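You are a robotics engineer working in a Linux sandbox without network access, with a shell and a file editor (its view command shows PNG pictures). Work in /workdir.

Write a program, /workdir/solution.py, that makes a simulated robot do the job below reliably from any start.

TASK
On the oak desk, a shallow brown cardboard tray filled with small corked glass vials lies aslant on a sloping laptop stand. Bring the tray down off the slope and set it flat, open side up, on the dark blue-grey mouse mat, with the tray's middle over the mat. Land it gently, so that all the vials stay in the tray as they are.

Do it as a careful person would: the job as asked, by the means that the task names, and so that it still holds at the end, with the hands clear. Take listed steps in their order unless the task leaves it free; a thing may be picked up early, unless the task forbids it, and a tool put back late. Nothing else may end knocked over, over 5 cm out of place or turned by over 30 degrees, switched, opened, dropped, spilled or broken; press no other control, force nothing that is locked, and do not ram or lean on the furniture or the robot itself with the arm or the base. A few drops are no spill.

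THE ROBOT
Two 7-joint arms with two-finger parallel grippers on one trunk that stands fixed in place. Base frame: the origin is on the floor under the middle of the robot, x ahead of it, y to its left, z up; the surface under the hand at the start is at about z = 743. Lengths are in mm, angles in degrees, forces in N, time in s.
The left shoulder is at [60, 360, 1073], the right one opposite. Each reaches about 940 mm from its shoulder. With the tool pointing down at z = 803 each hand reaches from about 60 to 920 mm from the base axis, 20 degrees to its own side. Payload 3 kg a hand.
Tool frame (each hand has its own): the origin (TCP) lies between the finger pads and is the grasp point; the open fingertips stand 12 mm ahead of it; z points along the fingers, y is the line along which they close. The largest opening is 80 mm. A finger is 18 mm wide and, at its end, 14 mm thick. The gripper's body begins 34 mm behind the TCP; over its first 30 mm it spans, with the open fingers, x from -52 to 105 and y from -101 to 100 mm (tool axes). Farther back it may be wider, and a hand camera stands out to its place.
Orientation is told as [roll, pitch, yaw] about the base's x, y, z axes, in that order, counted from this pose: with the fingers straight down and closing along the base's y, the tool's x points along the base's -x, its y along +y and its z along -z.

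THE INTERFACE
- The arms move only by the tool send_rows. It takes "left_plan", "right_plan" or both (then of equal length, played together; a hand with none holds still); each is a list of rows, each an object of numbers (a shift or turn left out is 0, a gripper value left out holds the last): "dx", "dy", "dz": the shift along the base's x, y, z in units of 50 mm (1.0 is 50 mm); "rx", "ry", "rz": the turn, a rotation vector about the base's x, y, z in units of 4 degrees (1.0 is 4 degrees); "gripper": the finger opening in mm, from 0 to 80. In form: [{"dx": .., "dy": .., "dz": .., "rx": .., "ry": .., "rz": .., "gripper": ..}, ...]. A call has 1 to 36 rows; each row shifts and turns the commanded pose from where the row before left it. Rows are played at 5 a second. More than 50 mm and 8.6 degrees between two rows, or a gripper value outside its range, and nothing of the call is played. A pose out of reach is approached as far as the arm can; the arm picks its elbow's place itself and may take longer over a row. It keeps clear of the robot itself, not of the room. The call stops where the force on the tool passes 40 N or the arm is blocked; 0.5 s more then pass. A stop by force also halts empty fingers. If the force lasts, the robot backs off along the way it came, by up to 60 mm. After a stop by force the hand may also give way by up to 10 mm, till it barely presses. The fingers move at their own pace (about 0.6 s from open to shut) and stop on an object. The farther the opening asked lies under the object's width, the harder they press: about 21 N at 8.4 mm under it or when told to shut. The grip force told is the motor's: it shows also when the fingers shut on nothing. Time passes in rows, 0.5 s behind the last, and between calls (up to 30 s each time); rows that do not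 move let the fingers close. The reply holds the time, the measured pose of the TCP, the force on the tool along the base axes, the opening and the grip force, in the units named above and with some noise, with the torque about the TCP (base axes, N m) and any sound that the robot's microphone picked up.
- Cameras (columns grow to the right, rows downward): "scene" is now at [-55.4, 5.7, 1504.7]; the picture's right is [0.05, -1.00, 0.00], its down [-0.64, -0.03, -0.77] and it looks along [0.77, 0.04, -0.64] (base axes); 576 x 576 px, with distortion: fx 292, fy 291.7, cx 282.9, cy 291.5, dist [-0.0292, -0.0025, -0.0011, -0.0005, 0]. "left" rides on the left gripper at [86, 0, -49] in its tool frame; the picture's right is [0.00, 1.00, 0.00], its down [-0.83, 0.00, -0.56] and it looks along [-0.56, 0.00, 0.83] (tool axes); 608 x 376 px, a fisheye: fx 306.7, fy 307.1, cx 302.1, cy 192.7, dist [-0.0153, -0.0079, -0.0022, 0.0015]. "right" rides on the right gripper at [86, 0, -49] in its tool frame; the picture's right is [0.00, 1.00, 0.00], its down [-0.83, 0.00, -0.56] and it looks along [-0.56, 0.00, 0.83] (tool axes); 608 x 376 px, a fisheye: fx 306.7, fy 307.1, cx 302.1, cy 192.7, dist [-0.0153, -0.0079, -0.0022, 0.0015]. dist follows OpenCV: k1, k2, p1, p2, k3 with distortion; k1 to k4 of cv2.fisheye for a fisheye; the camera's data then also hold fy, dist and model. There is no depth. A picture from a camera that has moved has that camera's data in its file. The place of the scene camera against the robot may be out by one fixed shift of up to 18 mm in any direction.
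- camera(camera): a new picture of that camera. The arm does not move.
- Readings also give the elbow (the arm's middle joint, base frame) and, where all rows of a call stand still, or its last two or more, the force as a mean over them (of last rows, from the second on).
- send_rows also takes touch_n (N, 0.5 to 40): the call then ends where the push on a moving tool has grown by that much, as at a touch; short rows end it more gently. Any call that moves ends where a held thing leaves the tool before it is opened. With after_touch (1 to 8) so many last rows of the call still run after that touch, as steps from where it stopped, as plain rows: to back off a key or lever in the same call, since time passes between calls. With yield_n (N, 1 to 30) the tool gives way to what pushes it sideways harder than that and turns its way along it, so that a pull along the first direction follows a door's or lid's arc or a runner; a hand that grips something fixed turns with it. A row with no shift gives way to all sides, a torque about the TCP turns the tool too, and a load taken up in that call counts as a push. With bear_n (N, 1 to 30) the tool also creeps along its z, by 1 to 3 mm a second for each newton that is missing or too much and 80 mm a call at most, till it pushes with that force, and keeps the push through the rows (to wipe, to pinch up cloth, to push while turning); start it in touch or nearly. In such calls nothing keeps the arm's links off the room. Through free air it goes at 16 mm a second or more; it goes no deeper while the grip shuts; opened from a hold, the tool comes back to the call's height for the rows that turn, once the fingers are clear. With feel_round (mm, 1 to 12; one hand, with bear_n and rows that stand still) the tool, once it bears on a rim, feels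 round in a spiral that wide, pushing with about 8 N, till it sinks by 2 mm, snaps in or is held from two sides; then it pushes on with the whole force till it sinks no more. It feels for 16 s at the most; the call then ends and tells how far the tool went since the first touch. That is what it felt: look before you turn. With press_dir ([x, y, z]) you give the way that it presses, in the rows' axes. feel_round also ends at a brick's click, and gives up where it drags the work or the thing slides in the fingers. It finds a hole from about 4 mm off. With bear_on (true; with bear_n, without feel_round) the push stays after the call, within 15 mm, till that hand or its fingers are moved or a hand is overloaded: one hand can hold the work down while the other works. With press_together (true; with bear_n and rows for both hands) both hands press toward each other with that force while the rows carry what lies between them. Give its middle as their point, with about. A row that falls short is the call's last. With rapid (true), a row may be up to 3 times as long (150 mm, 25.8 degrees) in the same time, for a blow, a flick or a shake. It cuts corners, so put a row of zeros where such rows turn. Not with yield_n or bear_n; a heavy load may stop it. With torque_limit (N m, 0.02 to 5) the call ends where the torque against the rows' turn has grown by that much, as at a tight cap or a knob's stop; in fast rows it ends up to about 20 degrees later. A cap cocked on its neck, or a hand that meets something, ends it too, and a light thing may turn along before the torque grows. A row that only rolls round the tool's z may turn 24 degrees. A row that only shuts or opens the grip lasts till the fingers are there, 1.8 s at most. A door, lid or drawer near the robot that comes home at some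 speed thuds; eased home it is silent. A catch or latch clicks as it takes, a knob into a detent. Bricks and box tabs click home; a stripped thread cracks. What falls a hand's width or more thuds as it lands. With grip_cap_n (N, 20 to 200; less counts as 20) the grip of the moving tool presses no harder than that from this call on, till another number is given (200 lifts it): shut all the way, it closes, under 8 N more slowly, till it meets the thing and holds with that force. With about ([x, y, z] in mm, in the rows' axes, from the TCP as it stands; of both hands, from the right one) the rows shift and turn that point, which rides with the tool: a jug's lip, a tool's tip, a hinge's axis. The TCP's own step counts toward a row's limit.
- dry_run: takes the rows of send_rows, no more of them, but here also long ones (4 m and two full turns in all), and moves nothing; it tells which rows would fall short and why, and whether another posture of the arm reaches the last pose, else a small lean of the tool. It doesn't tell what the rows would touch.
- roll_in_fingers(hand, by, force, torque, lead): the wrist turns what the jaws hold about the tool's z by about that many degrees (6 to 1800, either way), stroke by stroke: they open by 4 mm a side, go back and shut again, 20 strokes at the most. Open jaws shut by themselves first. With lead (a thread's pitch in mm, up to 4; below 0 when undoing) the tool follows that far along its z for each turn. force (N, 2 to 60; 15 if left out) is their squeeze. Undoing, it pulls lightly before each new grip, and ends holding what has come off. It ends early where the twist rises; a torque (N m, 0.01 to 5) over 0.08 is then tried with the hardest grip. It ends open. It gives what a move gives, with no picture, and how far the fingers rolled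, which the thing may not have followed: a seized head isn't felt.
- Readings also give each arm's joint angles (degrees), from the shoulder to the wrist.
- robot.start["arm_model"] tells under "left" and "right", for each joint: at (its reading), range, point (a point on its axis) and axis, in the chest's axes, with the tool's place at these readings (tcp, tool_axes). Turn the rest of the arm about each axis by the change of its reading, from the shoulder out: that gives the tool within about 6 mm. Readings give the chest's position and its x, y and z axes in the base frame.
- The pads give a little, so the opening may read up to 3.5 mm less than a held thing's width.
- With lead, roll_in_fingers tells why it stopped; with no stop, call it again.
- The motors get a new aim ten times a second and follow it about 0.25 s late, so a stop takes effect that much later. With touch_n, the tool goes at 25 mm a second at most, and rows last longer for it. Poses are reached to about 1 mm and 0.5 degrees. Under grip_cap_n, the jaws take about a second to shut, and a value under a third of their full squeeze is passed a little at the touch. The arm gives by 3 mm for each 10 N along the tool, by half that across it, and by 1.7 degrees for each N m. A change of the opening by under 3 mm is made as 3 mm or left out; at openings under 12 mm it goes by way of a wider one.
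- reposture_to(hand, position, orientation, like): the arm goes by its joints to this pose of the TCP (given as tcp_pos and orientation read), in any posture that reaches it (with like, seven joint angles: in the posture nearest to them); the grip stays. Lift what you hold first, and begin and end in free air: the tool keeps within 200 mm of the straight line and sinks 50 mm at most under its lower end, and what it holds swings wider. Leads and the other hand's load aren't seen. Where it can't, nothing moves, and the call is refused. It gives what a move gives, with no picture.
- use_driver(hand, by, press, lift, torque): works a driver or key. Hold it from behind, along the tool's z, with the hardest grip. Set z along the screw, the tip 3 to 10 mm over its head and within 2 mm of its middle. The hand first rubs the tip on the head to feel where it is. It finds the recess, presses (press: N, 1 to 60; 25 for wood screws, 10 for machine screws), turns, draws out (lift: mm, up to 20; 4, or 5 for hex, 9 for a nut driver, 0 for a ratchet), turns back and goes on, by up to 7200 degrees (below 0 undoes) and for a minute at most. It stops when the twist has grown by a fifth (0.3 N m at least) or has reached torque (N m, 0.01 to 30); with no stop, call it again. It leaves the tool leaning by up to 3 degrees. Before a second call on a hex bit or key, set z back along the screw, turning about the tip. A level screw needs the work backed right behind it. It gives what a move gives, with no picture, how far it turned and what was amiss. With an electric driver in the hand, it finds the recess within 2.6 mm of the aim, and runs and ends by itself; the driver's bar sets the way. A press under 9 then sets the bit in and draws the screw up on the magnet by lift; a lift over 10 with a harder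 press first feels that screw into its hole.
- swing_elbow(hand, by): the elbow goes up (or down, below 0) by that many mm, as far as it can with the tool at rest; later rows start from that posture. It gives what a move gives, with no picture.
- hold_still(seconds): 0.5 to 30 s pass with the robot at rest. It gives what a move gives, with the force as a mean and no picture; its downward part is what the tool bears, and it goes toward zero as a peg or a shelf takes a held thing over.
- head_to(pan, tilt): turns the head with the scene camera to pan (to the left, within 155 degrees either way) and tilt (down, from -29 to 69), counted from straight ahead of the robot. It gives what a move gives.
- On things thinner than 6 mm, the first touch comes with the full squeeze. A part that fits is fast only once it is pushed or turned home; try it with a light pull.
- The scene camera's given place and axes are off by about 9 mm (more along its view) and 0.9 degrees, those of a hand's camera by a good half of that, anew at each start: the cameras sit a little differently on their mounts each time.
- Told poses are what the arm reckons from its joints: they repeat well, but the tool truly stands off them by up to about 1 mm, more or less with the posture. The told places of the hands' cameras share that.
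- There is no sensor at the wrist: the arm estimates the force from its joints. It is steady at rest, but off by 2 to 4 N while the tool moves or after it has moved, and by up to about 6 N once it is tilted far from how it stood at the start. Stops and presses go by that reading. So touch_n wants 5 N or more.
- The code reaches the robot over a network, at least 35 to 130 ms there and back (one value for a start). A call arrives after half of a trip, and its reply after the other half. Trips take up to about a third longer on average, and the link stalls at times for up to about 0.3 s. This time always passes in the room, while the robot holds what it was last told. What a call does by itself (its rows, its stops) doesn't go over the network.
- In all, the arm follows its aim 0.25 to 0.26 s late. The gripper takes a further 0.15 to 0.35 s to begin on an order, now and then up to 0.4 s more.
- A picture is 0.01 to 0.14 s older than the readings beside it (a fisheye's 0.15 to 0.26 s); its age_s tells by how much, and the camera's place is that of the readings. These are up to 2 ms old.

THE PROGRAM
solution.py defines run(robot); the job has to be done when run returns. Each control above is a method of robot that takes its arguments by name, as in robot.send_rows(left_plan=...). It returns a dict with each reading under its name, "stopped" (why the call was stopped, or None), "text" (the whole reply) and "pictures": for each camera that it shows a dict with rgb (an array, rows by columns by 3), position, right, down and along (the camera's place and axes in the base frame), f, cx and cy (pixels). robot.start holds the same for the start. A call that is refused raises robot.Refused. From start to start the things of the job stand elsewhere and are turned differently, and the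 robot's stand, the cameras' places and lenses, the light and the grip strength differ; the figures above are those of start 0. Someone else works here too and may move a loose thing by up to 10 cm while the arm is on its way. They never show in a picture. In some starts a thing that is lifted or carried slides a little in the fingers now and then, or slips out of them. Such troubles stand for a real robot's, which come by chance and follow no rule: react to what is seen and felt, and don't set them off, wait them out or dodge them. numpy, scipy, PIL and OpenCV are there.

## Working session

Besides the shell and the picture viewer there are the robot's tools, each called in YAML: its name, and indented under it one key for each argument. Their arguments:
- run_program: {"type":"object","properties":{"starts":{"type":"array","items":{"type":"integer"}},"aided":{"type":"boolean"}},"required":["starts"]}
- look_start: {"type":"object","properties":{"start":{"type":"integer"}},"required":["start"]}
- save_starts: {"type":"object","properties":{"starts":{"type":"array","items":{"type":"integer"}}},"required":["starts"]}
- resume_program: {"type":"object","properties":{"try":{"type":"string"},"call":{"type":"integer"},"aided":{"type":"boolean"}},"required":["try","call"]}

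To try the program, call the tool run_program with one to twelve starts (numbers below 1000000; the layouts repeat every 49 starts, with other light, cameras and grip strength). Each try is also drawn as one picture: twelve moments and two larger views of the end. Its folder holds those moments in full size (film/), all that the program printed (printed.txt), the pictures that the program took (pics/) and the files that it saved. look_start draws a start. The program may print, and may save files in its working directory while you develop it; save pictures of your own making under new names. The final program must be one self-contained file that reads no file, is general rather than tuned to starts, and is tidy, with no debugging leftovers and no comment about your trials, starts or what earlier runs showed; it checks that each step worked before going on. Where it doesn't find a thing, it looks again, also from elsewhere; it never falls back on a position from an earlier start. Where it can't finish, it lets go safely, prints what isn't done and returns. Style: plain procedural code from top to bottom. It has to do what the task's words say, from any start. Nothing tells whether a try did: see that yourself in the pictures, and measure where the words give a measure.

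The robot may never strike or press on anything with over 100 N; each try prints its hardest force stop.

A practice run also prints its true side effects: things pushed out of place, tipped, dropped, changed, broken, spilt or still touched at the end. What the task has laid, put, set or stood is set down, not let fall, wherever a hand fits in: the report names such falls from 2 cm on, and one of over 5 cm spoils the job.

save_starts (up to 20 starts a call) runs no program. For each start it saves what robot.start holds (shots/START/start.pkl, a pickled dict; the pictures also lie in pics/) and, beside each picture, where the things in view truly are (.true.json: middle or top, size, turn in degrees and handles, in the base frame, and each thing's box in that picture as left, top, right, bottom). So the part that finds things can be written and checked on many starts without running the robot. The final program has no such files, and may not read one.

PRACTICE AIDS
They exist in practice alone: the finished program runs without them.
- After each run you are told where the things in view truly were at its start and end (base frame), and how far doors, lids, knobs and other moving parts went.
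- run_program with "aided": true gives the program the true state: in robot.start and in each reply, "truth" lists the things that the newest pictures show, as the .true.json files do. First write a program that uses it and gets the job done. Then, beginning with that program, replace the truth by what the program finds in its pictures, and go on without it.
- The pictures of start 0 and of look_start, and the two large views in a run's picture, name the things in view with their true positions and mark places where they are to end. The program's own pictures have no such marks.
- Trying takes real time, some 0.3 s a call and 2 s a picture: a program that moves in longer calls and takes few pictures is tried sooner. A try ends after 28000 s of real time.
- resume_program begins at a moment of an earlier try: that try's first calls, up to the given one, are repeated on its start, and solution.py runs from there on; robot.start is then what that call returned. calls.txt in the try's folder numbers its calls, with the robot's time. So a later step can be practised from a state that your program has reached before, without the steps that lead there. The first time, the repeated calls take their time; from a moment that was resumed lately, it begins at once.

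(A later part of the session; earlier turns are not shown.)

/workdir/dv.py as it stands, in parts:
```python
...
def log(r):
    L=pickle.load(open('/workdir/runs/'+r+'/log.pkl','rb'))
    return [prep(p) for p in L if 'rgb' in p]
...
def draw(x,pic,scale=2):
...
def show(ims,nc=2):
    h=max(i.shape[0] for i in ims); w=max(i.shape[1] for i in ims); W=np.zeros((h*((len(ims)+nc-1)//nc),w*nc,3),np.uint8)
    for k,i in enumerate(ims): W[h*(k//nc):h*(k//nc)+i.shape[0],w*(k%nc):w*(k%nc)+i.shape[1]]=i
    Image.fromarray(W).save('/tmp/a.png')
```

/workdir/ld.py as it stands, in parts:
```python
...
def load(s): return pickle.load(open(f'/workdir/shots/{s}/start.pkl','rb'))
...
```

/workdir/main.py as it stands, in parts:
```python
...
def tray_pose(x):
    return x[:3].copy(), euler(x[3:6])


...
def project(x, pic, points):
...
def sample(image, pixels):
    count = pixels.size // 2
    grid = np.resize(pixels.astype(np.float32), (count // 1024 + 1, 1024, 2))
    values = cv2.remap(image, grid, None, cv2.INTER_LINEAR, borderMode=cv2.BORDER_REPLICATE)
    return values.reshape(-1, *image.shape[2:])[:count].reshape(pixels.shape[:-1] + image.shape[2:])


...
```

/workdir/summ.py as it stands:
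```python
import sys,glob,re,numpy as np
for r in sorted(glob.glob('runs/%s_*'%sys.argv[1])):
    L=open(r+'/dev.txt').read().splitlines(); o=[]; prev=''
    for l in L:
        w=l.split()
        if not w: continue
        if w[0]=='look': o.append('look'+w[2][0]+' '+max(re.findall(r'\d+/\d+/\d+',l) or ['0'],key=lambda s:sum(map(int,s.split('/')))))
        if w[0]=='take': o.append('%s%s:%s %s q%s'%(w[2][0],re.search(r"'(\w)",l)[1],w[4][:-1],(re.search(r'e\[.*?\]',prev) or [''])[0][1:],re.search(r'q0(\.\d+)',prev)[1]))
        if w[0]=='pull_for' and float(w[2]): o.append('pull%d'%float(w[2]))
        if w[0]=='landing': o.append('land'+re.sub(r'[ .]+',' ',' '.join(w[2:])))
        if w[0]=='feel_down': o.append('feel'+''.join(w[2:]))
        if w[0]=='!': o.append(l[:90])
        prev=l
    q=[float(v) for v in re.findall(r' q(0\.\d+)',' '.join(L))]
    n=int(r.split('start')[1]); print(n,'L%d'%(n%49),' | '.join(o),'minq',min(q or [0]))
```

```bash
cd /workdir && python summ.py 012; cat runs/012_start190/dev.txt; cat runs/012_start190/printed.txt; ls runs/012_start190 runs/012_start190/pics
```

```text
152 L5 lookT 66/58/70 | ls:-38 [-2  1  1] q.73 | pull206 | rs:146 [-1  0  3] q.78 | ll:-106 [7 0 6] q.69 | land[0 0 ] spin 0 | feel[(1.9,5,109),(7.0,10,137)] minq 0.55
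153 L6 lookT 70/59/60 | rs:120 [ 0 -1  0] q.79 | pull252 | ll:-44 [ 1  0 -2] q.76 | land[0 0 ] spin 5 | feel[(1.1,6,164),(-0.5,5,100)] minq 0.61
157 L10 lookT 76/76/71 | rs:67 [0 4 0] q.81 | ll:-53 [1 4 1] q.74 | land[0 0 ] spin 0 | feel[(-1.7,6,69),(0.8,10,97)] minq 0.61
174 L27 lookT 70/66/69 | rs:123 [0 2 2] q.79 | ll:-119 [ 0 -2  3] q.75 | land[0 0 ] spin 0 | feel[(-0.2,9,149),(-2.7,7,158)] minq 0.73
183 L36 lookT 70/73/71 | rs:126 [-2 -1 -1] q.79 | pull236 | ll:-58 [-1  1 -2] q.74 | land[0 0 ] spin 0 | feel[(-1.0,7,152),(0.2,5,72)] minq 0.7
188 L41 lookT 70/60/57 | ls:-65 [ 0 -1  3] q.79 | pull212 | rs:119 [ 0 -1  3] q.75 | ll:-122 [5 1 6] q.54 | land[0 0 ] spin 0 | feel[(9.1,4,101),(15.7,6,124)] minq 0.54
190 L43 lookT 72/70/73 | rs:117 [-1 -2 -2] q.80 | ! take t51 a move was stopped: stopped in row 6 (left hand): the force on the tool changed | ! take t59 the tray is not where it was [['0.47']] | ll:-99 [ 1 -3  3] q.59 | land[-10 10 ] spin -10 | feel[(-3.8,6,162),(3.5,7,162)] minq 0.47
195 L48 lookT 81/65/74 | rs:123 [-1 -2 -3] q.82 | ll:-103 [1 2 3] q.75 | land[0 0 ] spin 0 | feel[(-0.7,7,146),(4.0,6,132)] minq 0.69
look t27 True e[-2  3 -3] y0 s[3 3 0] m[ 6 -5 -4] 72/70/73 57/30/31 73/71/69 46/32/35
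track t36 e[-1 -2 -1] y0 s[2 2 0] m[ 4 -3 -2] q0.76 sides [[0.7, 0.9, 0.6, 1.0]] tilt [10.   0.3]
track t38 e[-1 -2 -2] y0 s[2 2 0] m[ 3 -4 -2] q0.80 sides [[0.9, 0.8, '-', '-']] tilt [9.7 0.4]
take t42 right ['side', 117, 1] o3.8/36 F[ 1.1  0.9 -1.4]
pull_for t42 0.0
track t46 e[ 2 -5  3] y1 s[2 2 0] m[ 4 -4 -2] q0.66 sides [['-', '-', 0.7, 0.6]] tilt [9.8 0.7]
track t48 e[ 2 -3  3] y1 s[2 2 0] m[ 4 -4 -2] q0.57 sides [['-', '-', 0.6, 0.6]] tilt [10.4  0. ]
! take t51 a move was stopped: stopped in row 6 (left hand): the force on the tool changed by as much as was asked; the commanded pose now lies on the row's line, as far along as the tool got [['0.57']]
pull_for t55 0.0
track t57 e[ 0 -6  1] y1 s[2 2 0] m[ 4 -4 -2] q0.69 sides [['-', '-', 0.7, 0.7]] tilt [10.3  0.7]
track t59 e[ 0 -6  1] y0 s[2 2 0] m[ 4 -4 -2] q0.47 sides [['-', '-', 0.5, 0.5]] tilt [10.3  0.7]
! take t59 the tray is not where it was [['0.47']]
pull_for t64 0.0
track t65 e[ 4 -3  2] y1 s[2 2 0] m[ 4 -4 -2] q0.74 sides [['-', '-', 0.8, 0.8]] tilt [10.2  1.5]
track t67 e[ 1 -3  3] y-0 s[2 2 0] m[ 4 -4 -2] q0.59 sides [['-', '-', 0.6, 0.6]] tilt [10.6 -0.6]
take t72 left ['low', -99, 1] o3.4/36 F[ 1.4 -1.2  1.3]
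track_mat t72 e[ 1 -1  4] y-0 s[2 2 0] m[ 4 -4 -2] [16, 16, 10, 15, 10]
landing t75 [-10.  10.] spin -10
track t84 e[-2  1 10] y1 s[ 1  3 -1] m[ 4 -4 -2] q0.76 sides [[0.4, 1.0, '-', '-'], ['-', '-', '-', 0.9]] tilt [10.6  1.1]
track_mat t84 e[-2  1 10] y1 s[ 1  3 -1] m[ 4 -4 -2] [2, 1, 1, 0, 1]
feel_down t95 [(-3.8, 6, 162), (3.5, 7, 162)]
track t107 e[-2  0  0] y0 s[3 0 0] m[ 0 -1 -2] q0.85 sides [['-', '-', 0.9, 0.8], [0.9, 0.9, 0.8, '-']] tilt [ 0.2 -0.1]
track_mat t107 e[-2  0  0] y0 s[3 0 0] m[ 0 -1 -2] [2, 0, 0, 0, 0]
Trouble: a move was stopped: stopped in row 6 (left hand): the force on the tool changed by as much as was asked; the commanded pose now lies on the row's line, as far along as the tool got
Trouble: the tray is not where it was
The tray lies flat on the mouse mat.
runs/012_start190:
calls.txt
dev.txt
film
film.png
log.pkl
pics
printed.txt
solution.py

runs/012_start190/pics:
000_left.json
000_left.png
000_right.json
000_right.png
000_scene.json
000_scene.png
004_scene.json
004_scene.png
007_left.json
007_left.png
011_right.json
011_right.png
016_right.json
016_right.png
018_right.json
018_right.png
023_left.json
023_left.png
026_left.json
026_left.png
034_left.json
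034_left.png
036_left.json
036_left.png
042_left.json
042_left.png
045_left.json
045_left.png
048_scene.json
048_scene.png
049_right.json
049_right.png
053_scene.json
053_scene.png
054_right.json
054_right.png
055_left.json
055_left.png
066_left.json
066_left.png
067_right.json
067_right.png
070_scene.json
070_scene.png
```

```bash
cd /workdir && cat runs/012_start190/calls.txt | cut -c1-260 | sed -n 20,50p; cat > /tmp/s.py <<'E'
import sys; sys.path.insert(0,'/workdir')
from dv import *
L=log('012_start190')
for i,p in enumerate(L): print(i,p['camera'],p['t'], p.get('opening'))
ims=[]
for i in (5,6,8,10):
    p=L[i]; ims.append(draw(L[i+1]['x'],p,1.5))
show(ims)
E
python /tmp/s.py
```

```text
20 50.8 s send_rows
21 51.6 s send_rows
22 53.8 s send_rows
23 55.4 s send_rows
24 56.8 s send_rows
25 56.9 s camera
26 58.9 s send_rows
27 59.0 s camera
28 59.9 s send_rows
29 62.1 s send_rows
30 63.7 s send_rows
31 65.1 s send_rows
32 65.2 s camera
33 67.2 s send_rows
34 67.3 s camera
35 70.8 s send_rows
36 71.8 s send_rows
37 71.8 s camera
38 71.9 s camera
39 75.2 s send_rows
40 83.8 s send_rows
41 83.9 s camera
42 84.0 s camera
43 84.1 s camera
44 90.2 s send_rows
45 91.3 s send_rows
46 92.5 s send_rows
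47 93.7 s send_rows
48 94.9 s send_rows
49 97.0 s send_rows
50 99.2 s send_rows
0 scene 5.1 None
1 left 12.5 80.0
2 right 21.4 80.0
3 right 35.6 80.0
4 right 37.7 14.2
5 left 46.2 80.0
6 left 48.2 13.7
7 left 56.8 79.6
8 left 58.9 13.9
9 left 65.1 79.6
10 left 67.2 14.4
11 scene 71.8 None
12 right 71.8 3.8
13 scene 83.8 None
14 right 83.8 3.8
15 left 83.8 3.4
16 left 100.8 13.5
17 right 100.8 13.8
18 scene 107.1 None
```

View /tmp/a.png

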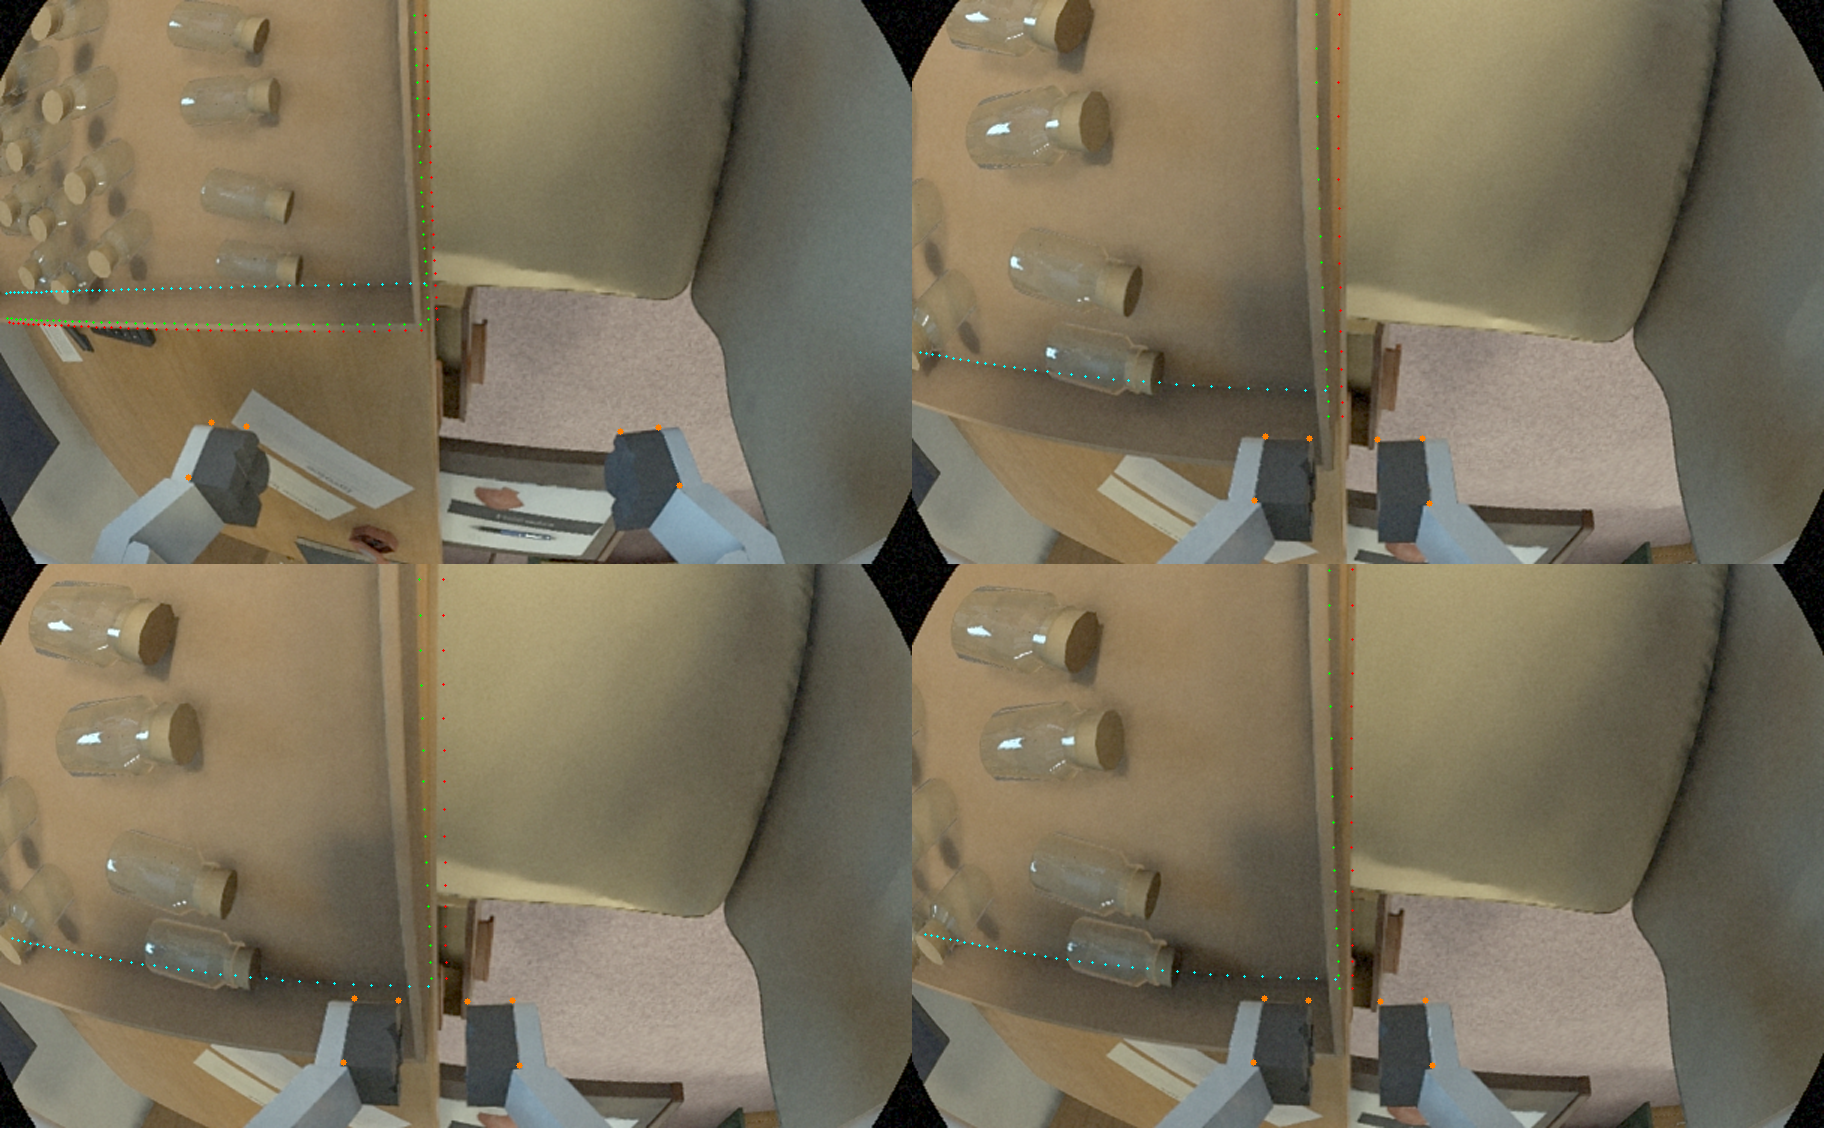

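```bash
cd /workdir && cat runs/012_start188/dev.txt runs/012_start152/dev.txt | cut -c1-200; cat ld.py; python - <<'E'
import json
t=json.load(open('/workdir/shots/0/pics/000_scene.true.json'))
print(type(t)); 
for x in (t if isinstance(t,list) else t.get('things',t))[:8]: print(x)
E
```

```text
look t28 True e[ 1  0 -1] y0 s[-1  0  1] m[ 0 -3  0] 68/59/57 39/21/39 70/60/57 48/22/31
track t34 e[ 0 -1  0] y0 s[0 1 1] m[-1 -1 -2] q0.62 sides [[0.6, 0.7, 0.5, 0.8]] tilt [10.1 -0.2]
track t36 e[ 0 -1  3] y0 s[-1  0  0] m[ 0  1 -1] q0.79 sides [[0.9, '-', '-', '-']] tilt [ 9.4 -0.5]
take t41 left ['side', -65, -1] o4.2/20 F[-0.6  0.3  0.9]
pull_for t41 212.0
track t53 e[ 2 -1  3] y0 s[-1  0  0] m[ 0 -1 -1] q0.59 sides [[0.6, 0.7, 0.4, 0.4]] tilt [10.8 -2.1]
track t55 e[ 0 -1  3] y0 s[-1 -1  0] m[ 0 -1 -1] q0.75 sides [[0.7, 0.8, '-', '-']] tilt [10.7 -2.2]
take t60 right ['side', 119, 1] o4.2/20 F[ 1.3 -0.1 -0.9]
pull_for t64 0.0
track t70 e[0 1 2] y-0 s[-1  0  0] m[ 0 -1 -1] q0.70 sides [['-', '-', 0.7, 0.7]] tilt [10.6 -1.3]
track t72 e[5 1 6] y-0 s[-2 -1  0] m[ 0 -1 -1] q0.54 sides [['-', '-', 0.4, 0.7]] tilt [10.4 -1.2]
take t76 left ['low', -122, 1] o3.4/19 F[-0.6  1.6  0.2]
track_mat t76 e[4 0 6] y-0 s[-2 -1  0] m[ 0 -1 -1] [7, 7, 8, 1, 8]
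landing t80 [0. 0.] spin 0
track t84 e[1 1 0] y0 s[-2 -1  0] m[ 0 -1 -1] q0.86 sides [[0.8, 0.9, '-', '-'], ['-', '-', '-', 0.9]] tilt [ 9.8 -3.1]
track_mat t84 e[1 1 0] y0 s[-2 -1  0] m[ 0 -1 -1] [3, 2, 0, 0, 1]
feel_down t101 [(9.1, 4, 101), (15.7, 6, 124)]
track t113 e[0 1 2] y-0 s[ 1 -2  0] m[ 0 -1 -2] q0.70 sides [['-', '-', 0.7, 0.7], [0.8, 0.8, 0.5, '-']] tilt [ 0.1 -0.7]
track_mat t113 e[0 1 2] y-0 s[ 1 -2  0] m[ 0 -1 -2] [1, 0, 0, 0, 0]
look t29 True e[-3  2 -2] y-0 s[5 1 0] m[ 3 -1 -3] 66/58/70 46/26/30 53/31/33 53/25/30
track t35 e[-2  0  3] y-0 s[ 4 -1  0] m[ 1  0 -1] q0.55 sides [[0.6, 0.6, 0.6, '-']] tilt [ 9.8 -0.2]
track t37 e[-2  1  1] y0 s[ 4 -1  0] m[ 0  0 -1] q0.73 sides [[0.8, '-', '-', '-']] tilt [10.   0.1]
take t42 left ['side', -38, -1] o3.5/35 F[-0.7  1.9 -0.2]
pull_for t42 206.0
track t54 e[-1  0  3] y0 s[ 3 -1  0] m[2 1 0] q0.68 sides [[0.7, 0.6, 0.7, 0.7]] tilt [ 9.  -1.3]
track t56 e[-1  0  3] y0 s[ 3 -1  0] m[2 1 0] q0.78 sides [[0.9, 0.7, '-', '-']] tilt [ 9.  -1.3]
take t61 right ['side', 146, 1] o3.6/35 F[-0.3 -1.3  0.3]
pull_for t66 0.0
track t71 e[2 0 2] y-0 s[ 2 -1  0] m[2 1 0] q0.69 sides [['-', '-', 0.8, 0.6]] tilt [10.4 -0.3]
track t73 e[7 0 6] y-0 s[ 1 -1  0] m[2 1 0] q0.69 sides [['-', '-', 0.8, 0.7]] tilt [10.1 -0.1]
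take t77 left ['low', -106, 1] o4.0/35 F[-0.4  0.7 -0.1]
track_mat t77 e[7 0 6] y-0 s[ 1 -1  0] m[2 1 0] [14, 14, 12, 12, 13]
landing t81 [0. 0.] spin 0
track t86 e[0 0 3] y1 s[ 0 -1  0] m[2 1 0] q0.75 sides [[0.9, 0.7, '-', '-'], ['-', '-', '-', 0.9]] tilt [ 9.6 -0.7]
track_mat t86 e[0 0 3] y1 s[ 0 -1  0] m[2 1 0] [3, 3, 1, 2, 2]
feel_down t105 [(1.9, 5, 109), (7.0, 10, 137)]
track t117 e[0 0 0] y-0 s[ 1 -1  0] m[2 1 0] q0.84 sides [['-', '-', 0.8, 0.8], [0.9, 0.9, 0.8, '-']] tilt [-0.1  0.4]
track_mat t117 e[0 0 0] y-0 s[ 1 -1  0] m[2 1 0] [0, 0, 0, 0, 2]
import pickle, json, numpy as np
def load(s): return pickle.load(open(f'/workdir/shots/{s}/start.pkl','rb'))
def truth(s):
    out=[]
    for c in ['scene','left','right']:
        for t in json.load(open(f'/workdir/shots/{s}/pics/000_{c}.true.json'))['things']:
            if not any(o['name']==t['name'] and o['centre']==t['centre'] for o in out): out.append(t)
    return out
<class 'dict'>
{'name': 'cardboard tray', 'centre': [754.0, 335.0, 853.0], 'size': [343.0, 401.0, 40.0], 'yaw': -129.0, 'tilt': 10, 'foot_top_z': [798.0, 908.0], 'box': [138, 241, 282, 357]}
{'name': 'mouse mat', 'centre': [628.0, 34.0, 744.0], 'size': [270.0, 300.0, 3.0], 'yaw': -113.0, 'tilt': 0, 'foot_top_z': [743.0, 746.0], 'box': [235, 302, 343, 389]}
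{'name': 'desk lamp shade', 'centre': [813.0, -250.0, 1057.0], 'handles': [[815.0, -247.0, 1063.0]], 'moves': 'turns', 'axis': [0.78, -0.63, 0.0], 'pivot': [784.0, -318.0, 1168.0], 'now': -0.0, 'shut_open': [-10.0, 45.0]}
{'name': 'desk lamp lower arm', 'centre': [768.0, -337.0, 928.0], 'handles': [[765.0, -341.0, 943.0]], 'moves': 'turns', 'axis': [0.78, -0.63, 0.0], 'pivot': [787.0, -314.0, 803.0], 'now': -0.0, 'shut_open': [-30.0, 20.0], 'box': [383, 244, 427, 302]}
{'name': 'desk lamp switch', 'centre': [743.0, -278.0, 780.0], 'handles': [[741.0, -277.0, 787.0]], 'moves': 'turns', 'axis': [0.63, 0.78, 0.0], 'pivot': [748.0, -282.0, 767.0], 'now': -0.0, 'shut_open': [0.0, 50.0]}
{'name': 'wide monitor power button', 'centre': [871.0, -144.0, 859.0], 'handles': [[869.0, -142.0, 859.0]], 'moves': 'slides', 'axis': [0.78, -0.63, 0.0], 'now': -0.0, 'shut_open': [0.0, 3.0]}
{'name': 'corked vial', 'centre': [608.0, 332.0, 828.0], 'size': [24.0, 24.0, 50.0], 'yaw': -128.0, 'tilt': 100, 'foot_top_z': [808.0, 847.0], 'box': [194, 316, 209, 331]}
{'name': 'corked vial', 'centre': [637.0, 368.0, 828.0], 'size': [24.0, 24.0, 50.0], 'yaw': -128.0, 'tilt': 100, 'foot_top_z': [808.0, 848.0], 'box': [185, 312, 200, 324]}
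```

```bash
cd /workdir && cat runs/012_start188/calls.txt | tail -32 | tr '\n' ';'; cat > /tmp/s.py <<'E'
import sys; sys.path.insert(0,'/workdir')
from dv import *
L=log('012_start188')
for i,p in enumerate(L):
    t=[t for t in p['truth'] if t['name']=='cardboard tray']
    print(i,p['camera'],p['t'], p.get('opening'), p['tool'][0] if 'tool' in p else '', t[0] if t else '')
ims=[]
for i,j in ((8,9),(10,11),(12,14),(13,14)):
    p=L[i]; ims.append(draw(L[j]['x'],p,1.3))
show(ims)
E
python /tmp/s.py
```

```text
25 62.9 s send_rows;26 64.5 s send_rows;27 69.6 s send_rows;28 69.7 s camera;29 71.7 s send_rows;30 71.8 s camera;31 74.8 s send_rows;32 76.0 s send_rows;33 76.1 s camera;34 76.2 s camera;35 79.5 s send_rows;36 84.0 s send_rows;37 84.1 s camera;38 84.2 s camera;39 84.3 s camera;40 90.2 s send_rows;41 91.3 s send_rows;42 92.5 s send_rows;43 93.7 s send_rows;44 94.9 s send_rows;45 96.1 s send_rows;46 97.3 s send_rows;47 98.5 s send_rows;48 99.6 s send_rows;49 100.8 s send_rows;50 102.8 s send_rows;51 105.0 s send_rows;52 106.6 s send_rows;53 106.7 s camera;54 106.7 s camera;55 112.9 s send_rows;56 113.3 s camera;0 scene 5.1 None  {'name': 'cardboard tray', 'centre': [906.0, 405.0, 849.0], 'size': [347.0, 399.0, 41.0], 'yaw': -135.0, 'tilt': 10, 'foot_top_z': [794.0, 905.0]}
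1 left 13.3 80.2 [ 768.2  404.3 1142.6] {'name': 'cardboard tray', 'centre': [906.0, 405.0, 849.0], 'size': [347.0, 399.0, 41.0], 'yaw': -135.0, 'tilt': 10, 'foot_top_z': [794.0, 905.0]}
2 right 22.9 80.2 [ 587.2  129.8 1183.8] {'name': 'cardboard tray', 'centre': [906.0, 405.0, 849.0], 'size': [347.0, 399.0, 41.0], 'yaw': -135.0, 'tilt': 10, 'foot_top_z': [794.0, 905.0]}
3 left 34.3 80.2 [697.  347.3 986. ] {'name': 'cardboard tray', 'centre': [906.0, 405.0, 849.0], 'size': [347.0, 399.0, 41.0], 'yaw': -135.0, 'tilt': 10, 'foot_top_z': [794.0, 905.0]}
4 left 36.4 14.4 [732.3 336.1 891.7] {'name': 'cardboard tray', 'centre': [906.0, 405.0, 849.0], 'size': [347.0, 399.0, 41.0], 'yaw': -135.0, 'tilt': 10, 'foot_top_z': [794.0, 905.0]}
5 right 53.1 80.2 [ 680.4   57.6 1027.7] {'name': 'cardboard tray', 'centre': [755.0, 258.0, 851.0], 'size': [347.0, 399.0, 41.0], 'yaw': -134.0, 'tilt': 10, 'foot_top_z': [793.0, 910.0]}
6 right 55.2 14.1 [713.6  61.5 937.6] {'name': 'cardboard tray', 'centre': [755.0, 258.0, 851.0], 'size': [347.0, 399.0, 41.0], 'yaw': -134.0, 'tilt': 10, 'foot_top_z': [792.0, 910.0]}
7 left 69.6 79.8 [659.8 499.8 960.7] {'name': 'cardboard tray', 'centre': [754.0, 260.0, 850.0], 'size': [347.0, 399.0, 41.0], 'yaw': -133.0, 'tilt': 10, 'foot_top_z': [791.0, 909.0]}
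8 left 71.7 14.1 [691.7 489.1 868.1] {'name': 'cardboard tray', 'centre': [754.0, 260.0, 850.0], 'size': [347.0, 399.0, 41.0], 'yaw': -133.0, 'tilt': 10, 'foot_top_z': [791.0, 909.0]}
9 scene 76.0 None  {'name': 'cardboard tray', 'centre': [754.0, 259.0, 850.0], 'size': [347.0, 399.0, 41.0], 'yaw': -133.0, 'tilt': 10, 'foot_top_z': [791.0, 909.0]}
10 right 76.0 4.2 [720.2  56.8 892.9] {'name': 'cardboard tray', 'centre': [754.0, 259.0, 850.0], 'size': [347.0, 399.0, 41.0], 'yaw': -133.0, 'tilt': 10, 'foot_top_z': [791.0, 909.0]}
11 scene 84.0 None  {'name': 'cardboard tray', 'centre': [689.0, 134.0, 875.0], 'size': [347.0, 399.0, 41.0], 'yaw': -134.0, 'tilt': 10, 'foot_top_z': [814.0, 936.0]}
12 right 84.0 4.2 [655.7 -68.1 921.2] {'name': 'cardboard tray', 'centre': [689.0, 134.0, 875.0], 'size': [347.0, 399.0, 41.0], 'yaw': -134.0, 'tilt': 10, 'foot_top_z': [814.0, 936.0]}
13 left 84.0 3.8 [627.3 355.9 856.7] {'name': 'cardboard tray', 'centre': [689.0, 134.0, 875.0], 'size': [347.0, 399.0, 41.0], 'yaw': -134.0, 'tilt': 10, 'foot_top_z': [814.0, 936.0]}
14 left 106.6 13.7 [596.8 355.4 937.5] {'name': 'cardboard tray', 'centre': [684.0, 135.0, 762.0], 'size': [347.0, 399.0, 41.0], 'yaw': -133.0, 'tilt': 0, 'foot_top_z': [741.0, 782.0]}
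15 right 106.6 14.1 [627.9 -83.8 930.2] {'name': 'cardboard tray', 'centre': [684.0, 135.0, 762.0], 'size': [347.0, 399.0, 41.0], 'yaw': -133.0, 'tilt': 0, 'foot_top_z': [741.0, 782.0]}
16 scene 112.9 None  {'name': 'cardboard tray', 'centre': [684.0, 135.0, 762.0], 'size': [347.0, 399.0, 41.0], 'yaw': -133.0, 'tilt': 0, 'foot_top_z': [741.0, 782.0]}
```

View /tmp/a.png

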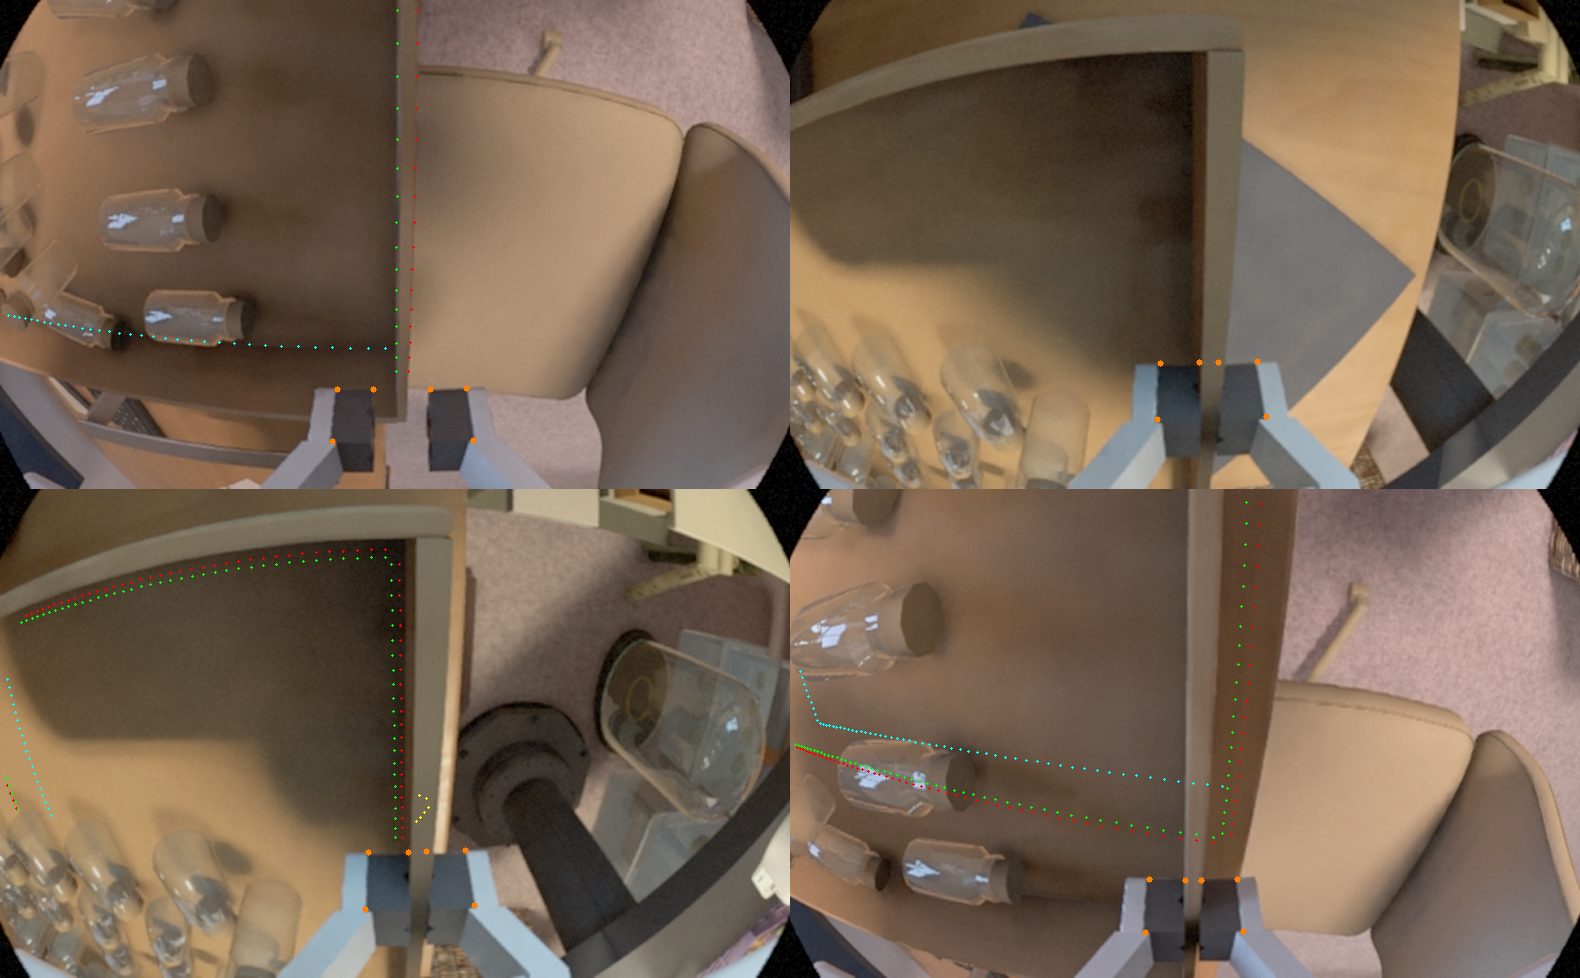

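```bash
cd /workdir && cat > /tmp/s.py <<'E'
import sys; sys.path.insert(0,'/workdir')
from dv import *
# rectify near pictures onto the fitted rim plane around the gripped wall
def rect(x,p,wall):
    c,T=tray_pose(x); tcp=(p['tool'][0]-c)@T
    a=np.arange(-25,25.01,.125); b=np.arange(-60,110,1.)
    A,B=np.meshgrid(a,b); way=np.sign((p['tool'][1][:,0]@T)[1 if wall=='side' else 0])
    P=np.dstack([x[6]/2+A,tcp[1]+way*B,0*A]) if wall=='side' else np.dstack([tcp[0]+way*B,-x[7]/2-A,0*A])
    im=sample(np.ascontiguousarray(p['rgb']),project(x,p,c+P@T.T)); im=(255*(im/255.)**.6).astype(np.uint8)[::-1].copy()
    im[::6,200]=(255,0,0); im[::6,168]=(0,255,0)
    return im
ims=[]
for r in sorted(glob.glob('runs/012*')):
    L=log(r[5:])
    for i,p in enumerate(L[:-1]):
        if 'tool' in p and 10<p['opening']<20 and i<len(L)-4:
            x=L[i+1]['x']; c,T=tray_pose(x); tcp=(p['tool'][0]-c)@T
            if abs(tcp[2]-35)>15: continue
            im=rect(x,p,'side' if tcp[0]>100 else 'low'); cv2.putText(im,'%s %d %s'%(r[-3:],i,p['camera']),(2,12),0,.45,(255,255,255)); ims.append(im)
show(ims,4)
E
python /tmp/s.py
```

```text
(no output)
```

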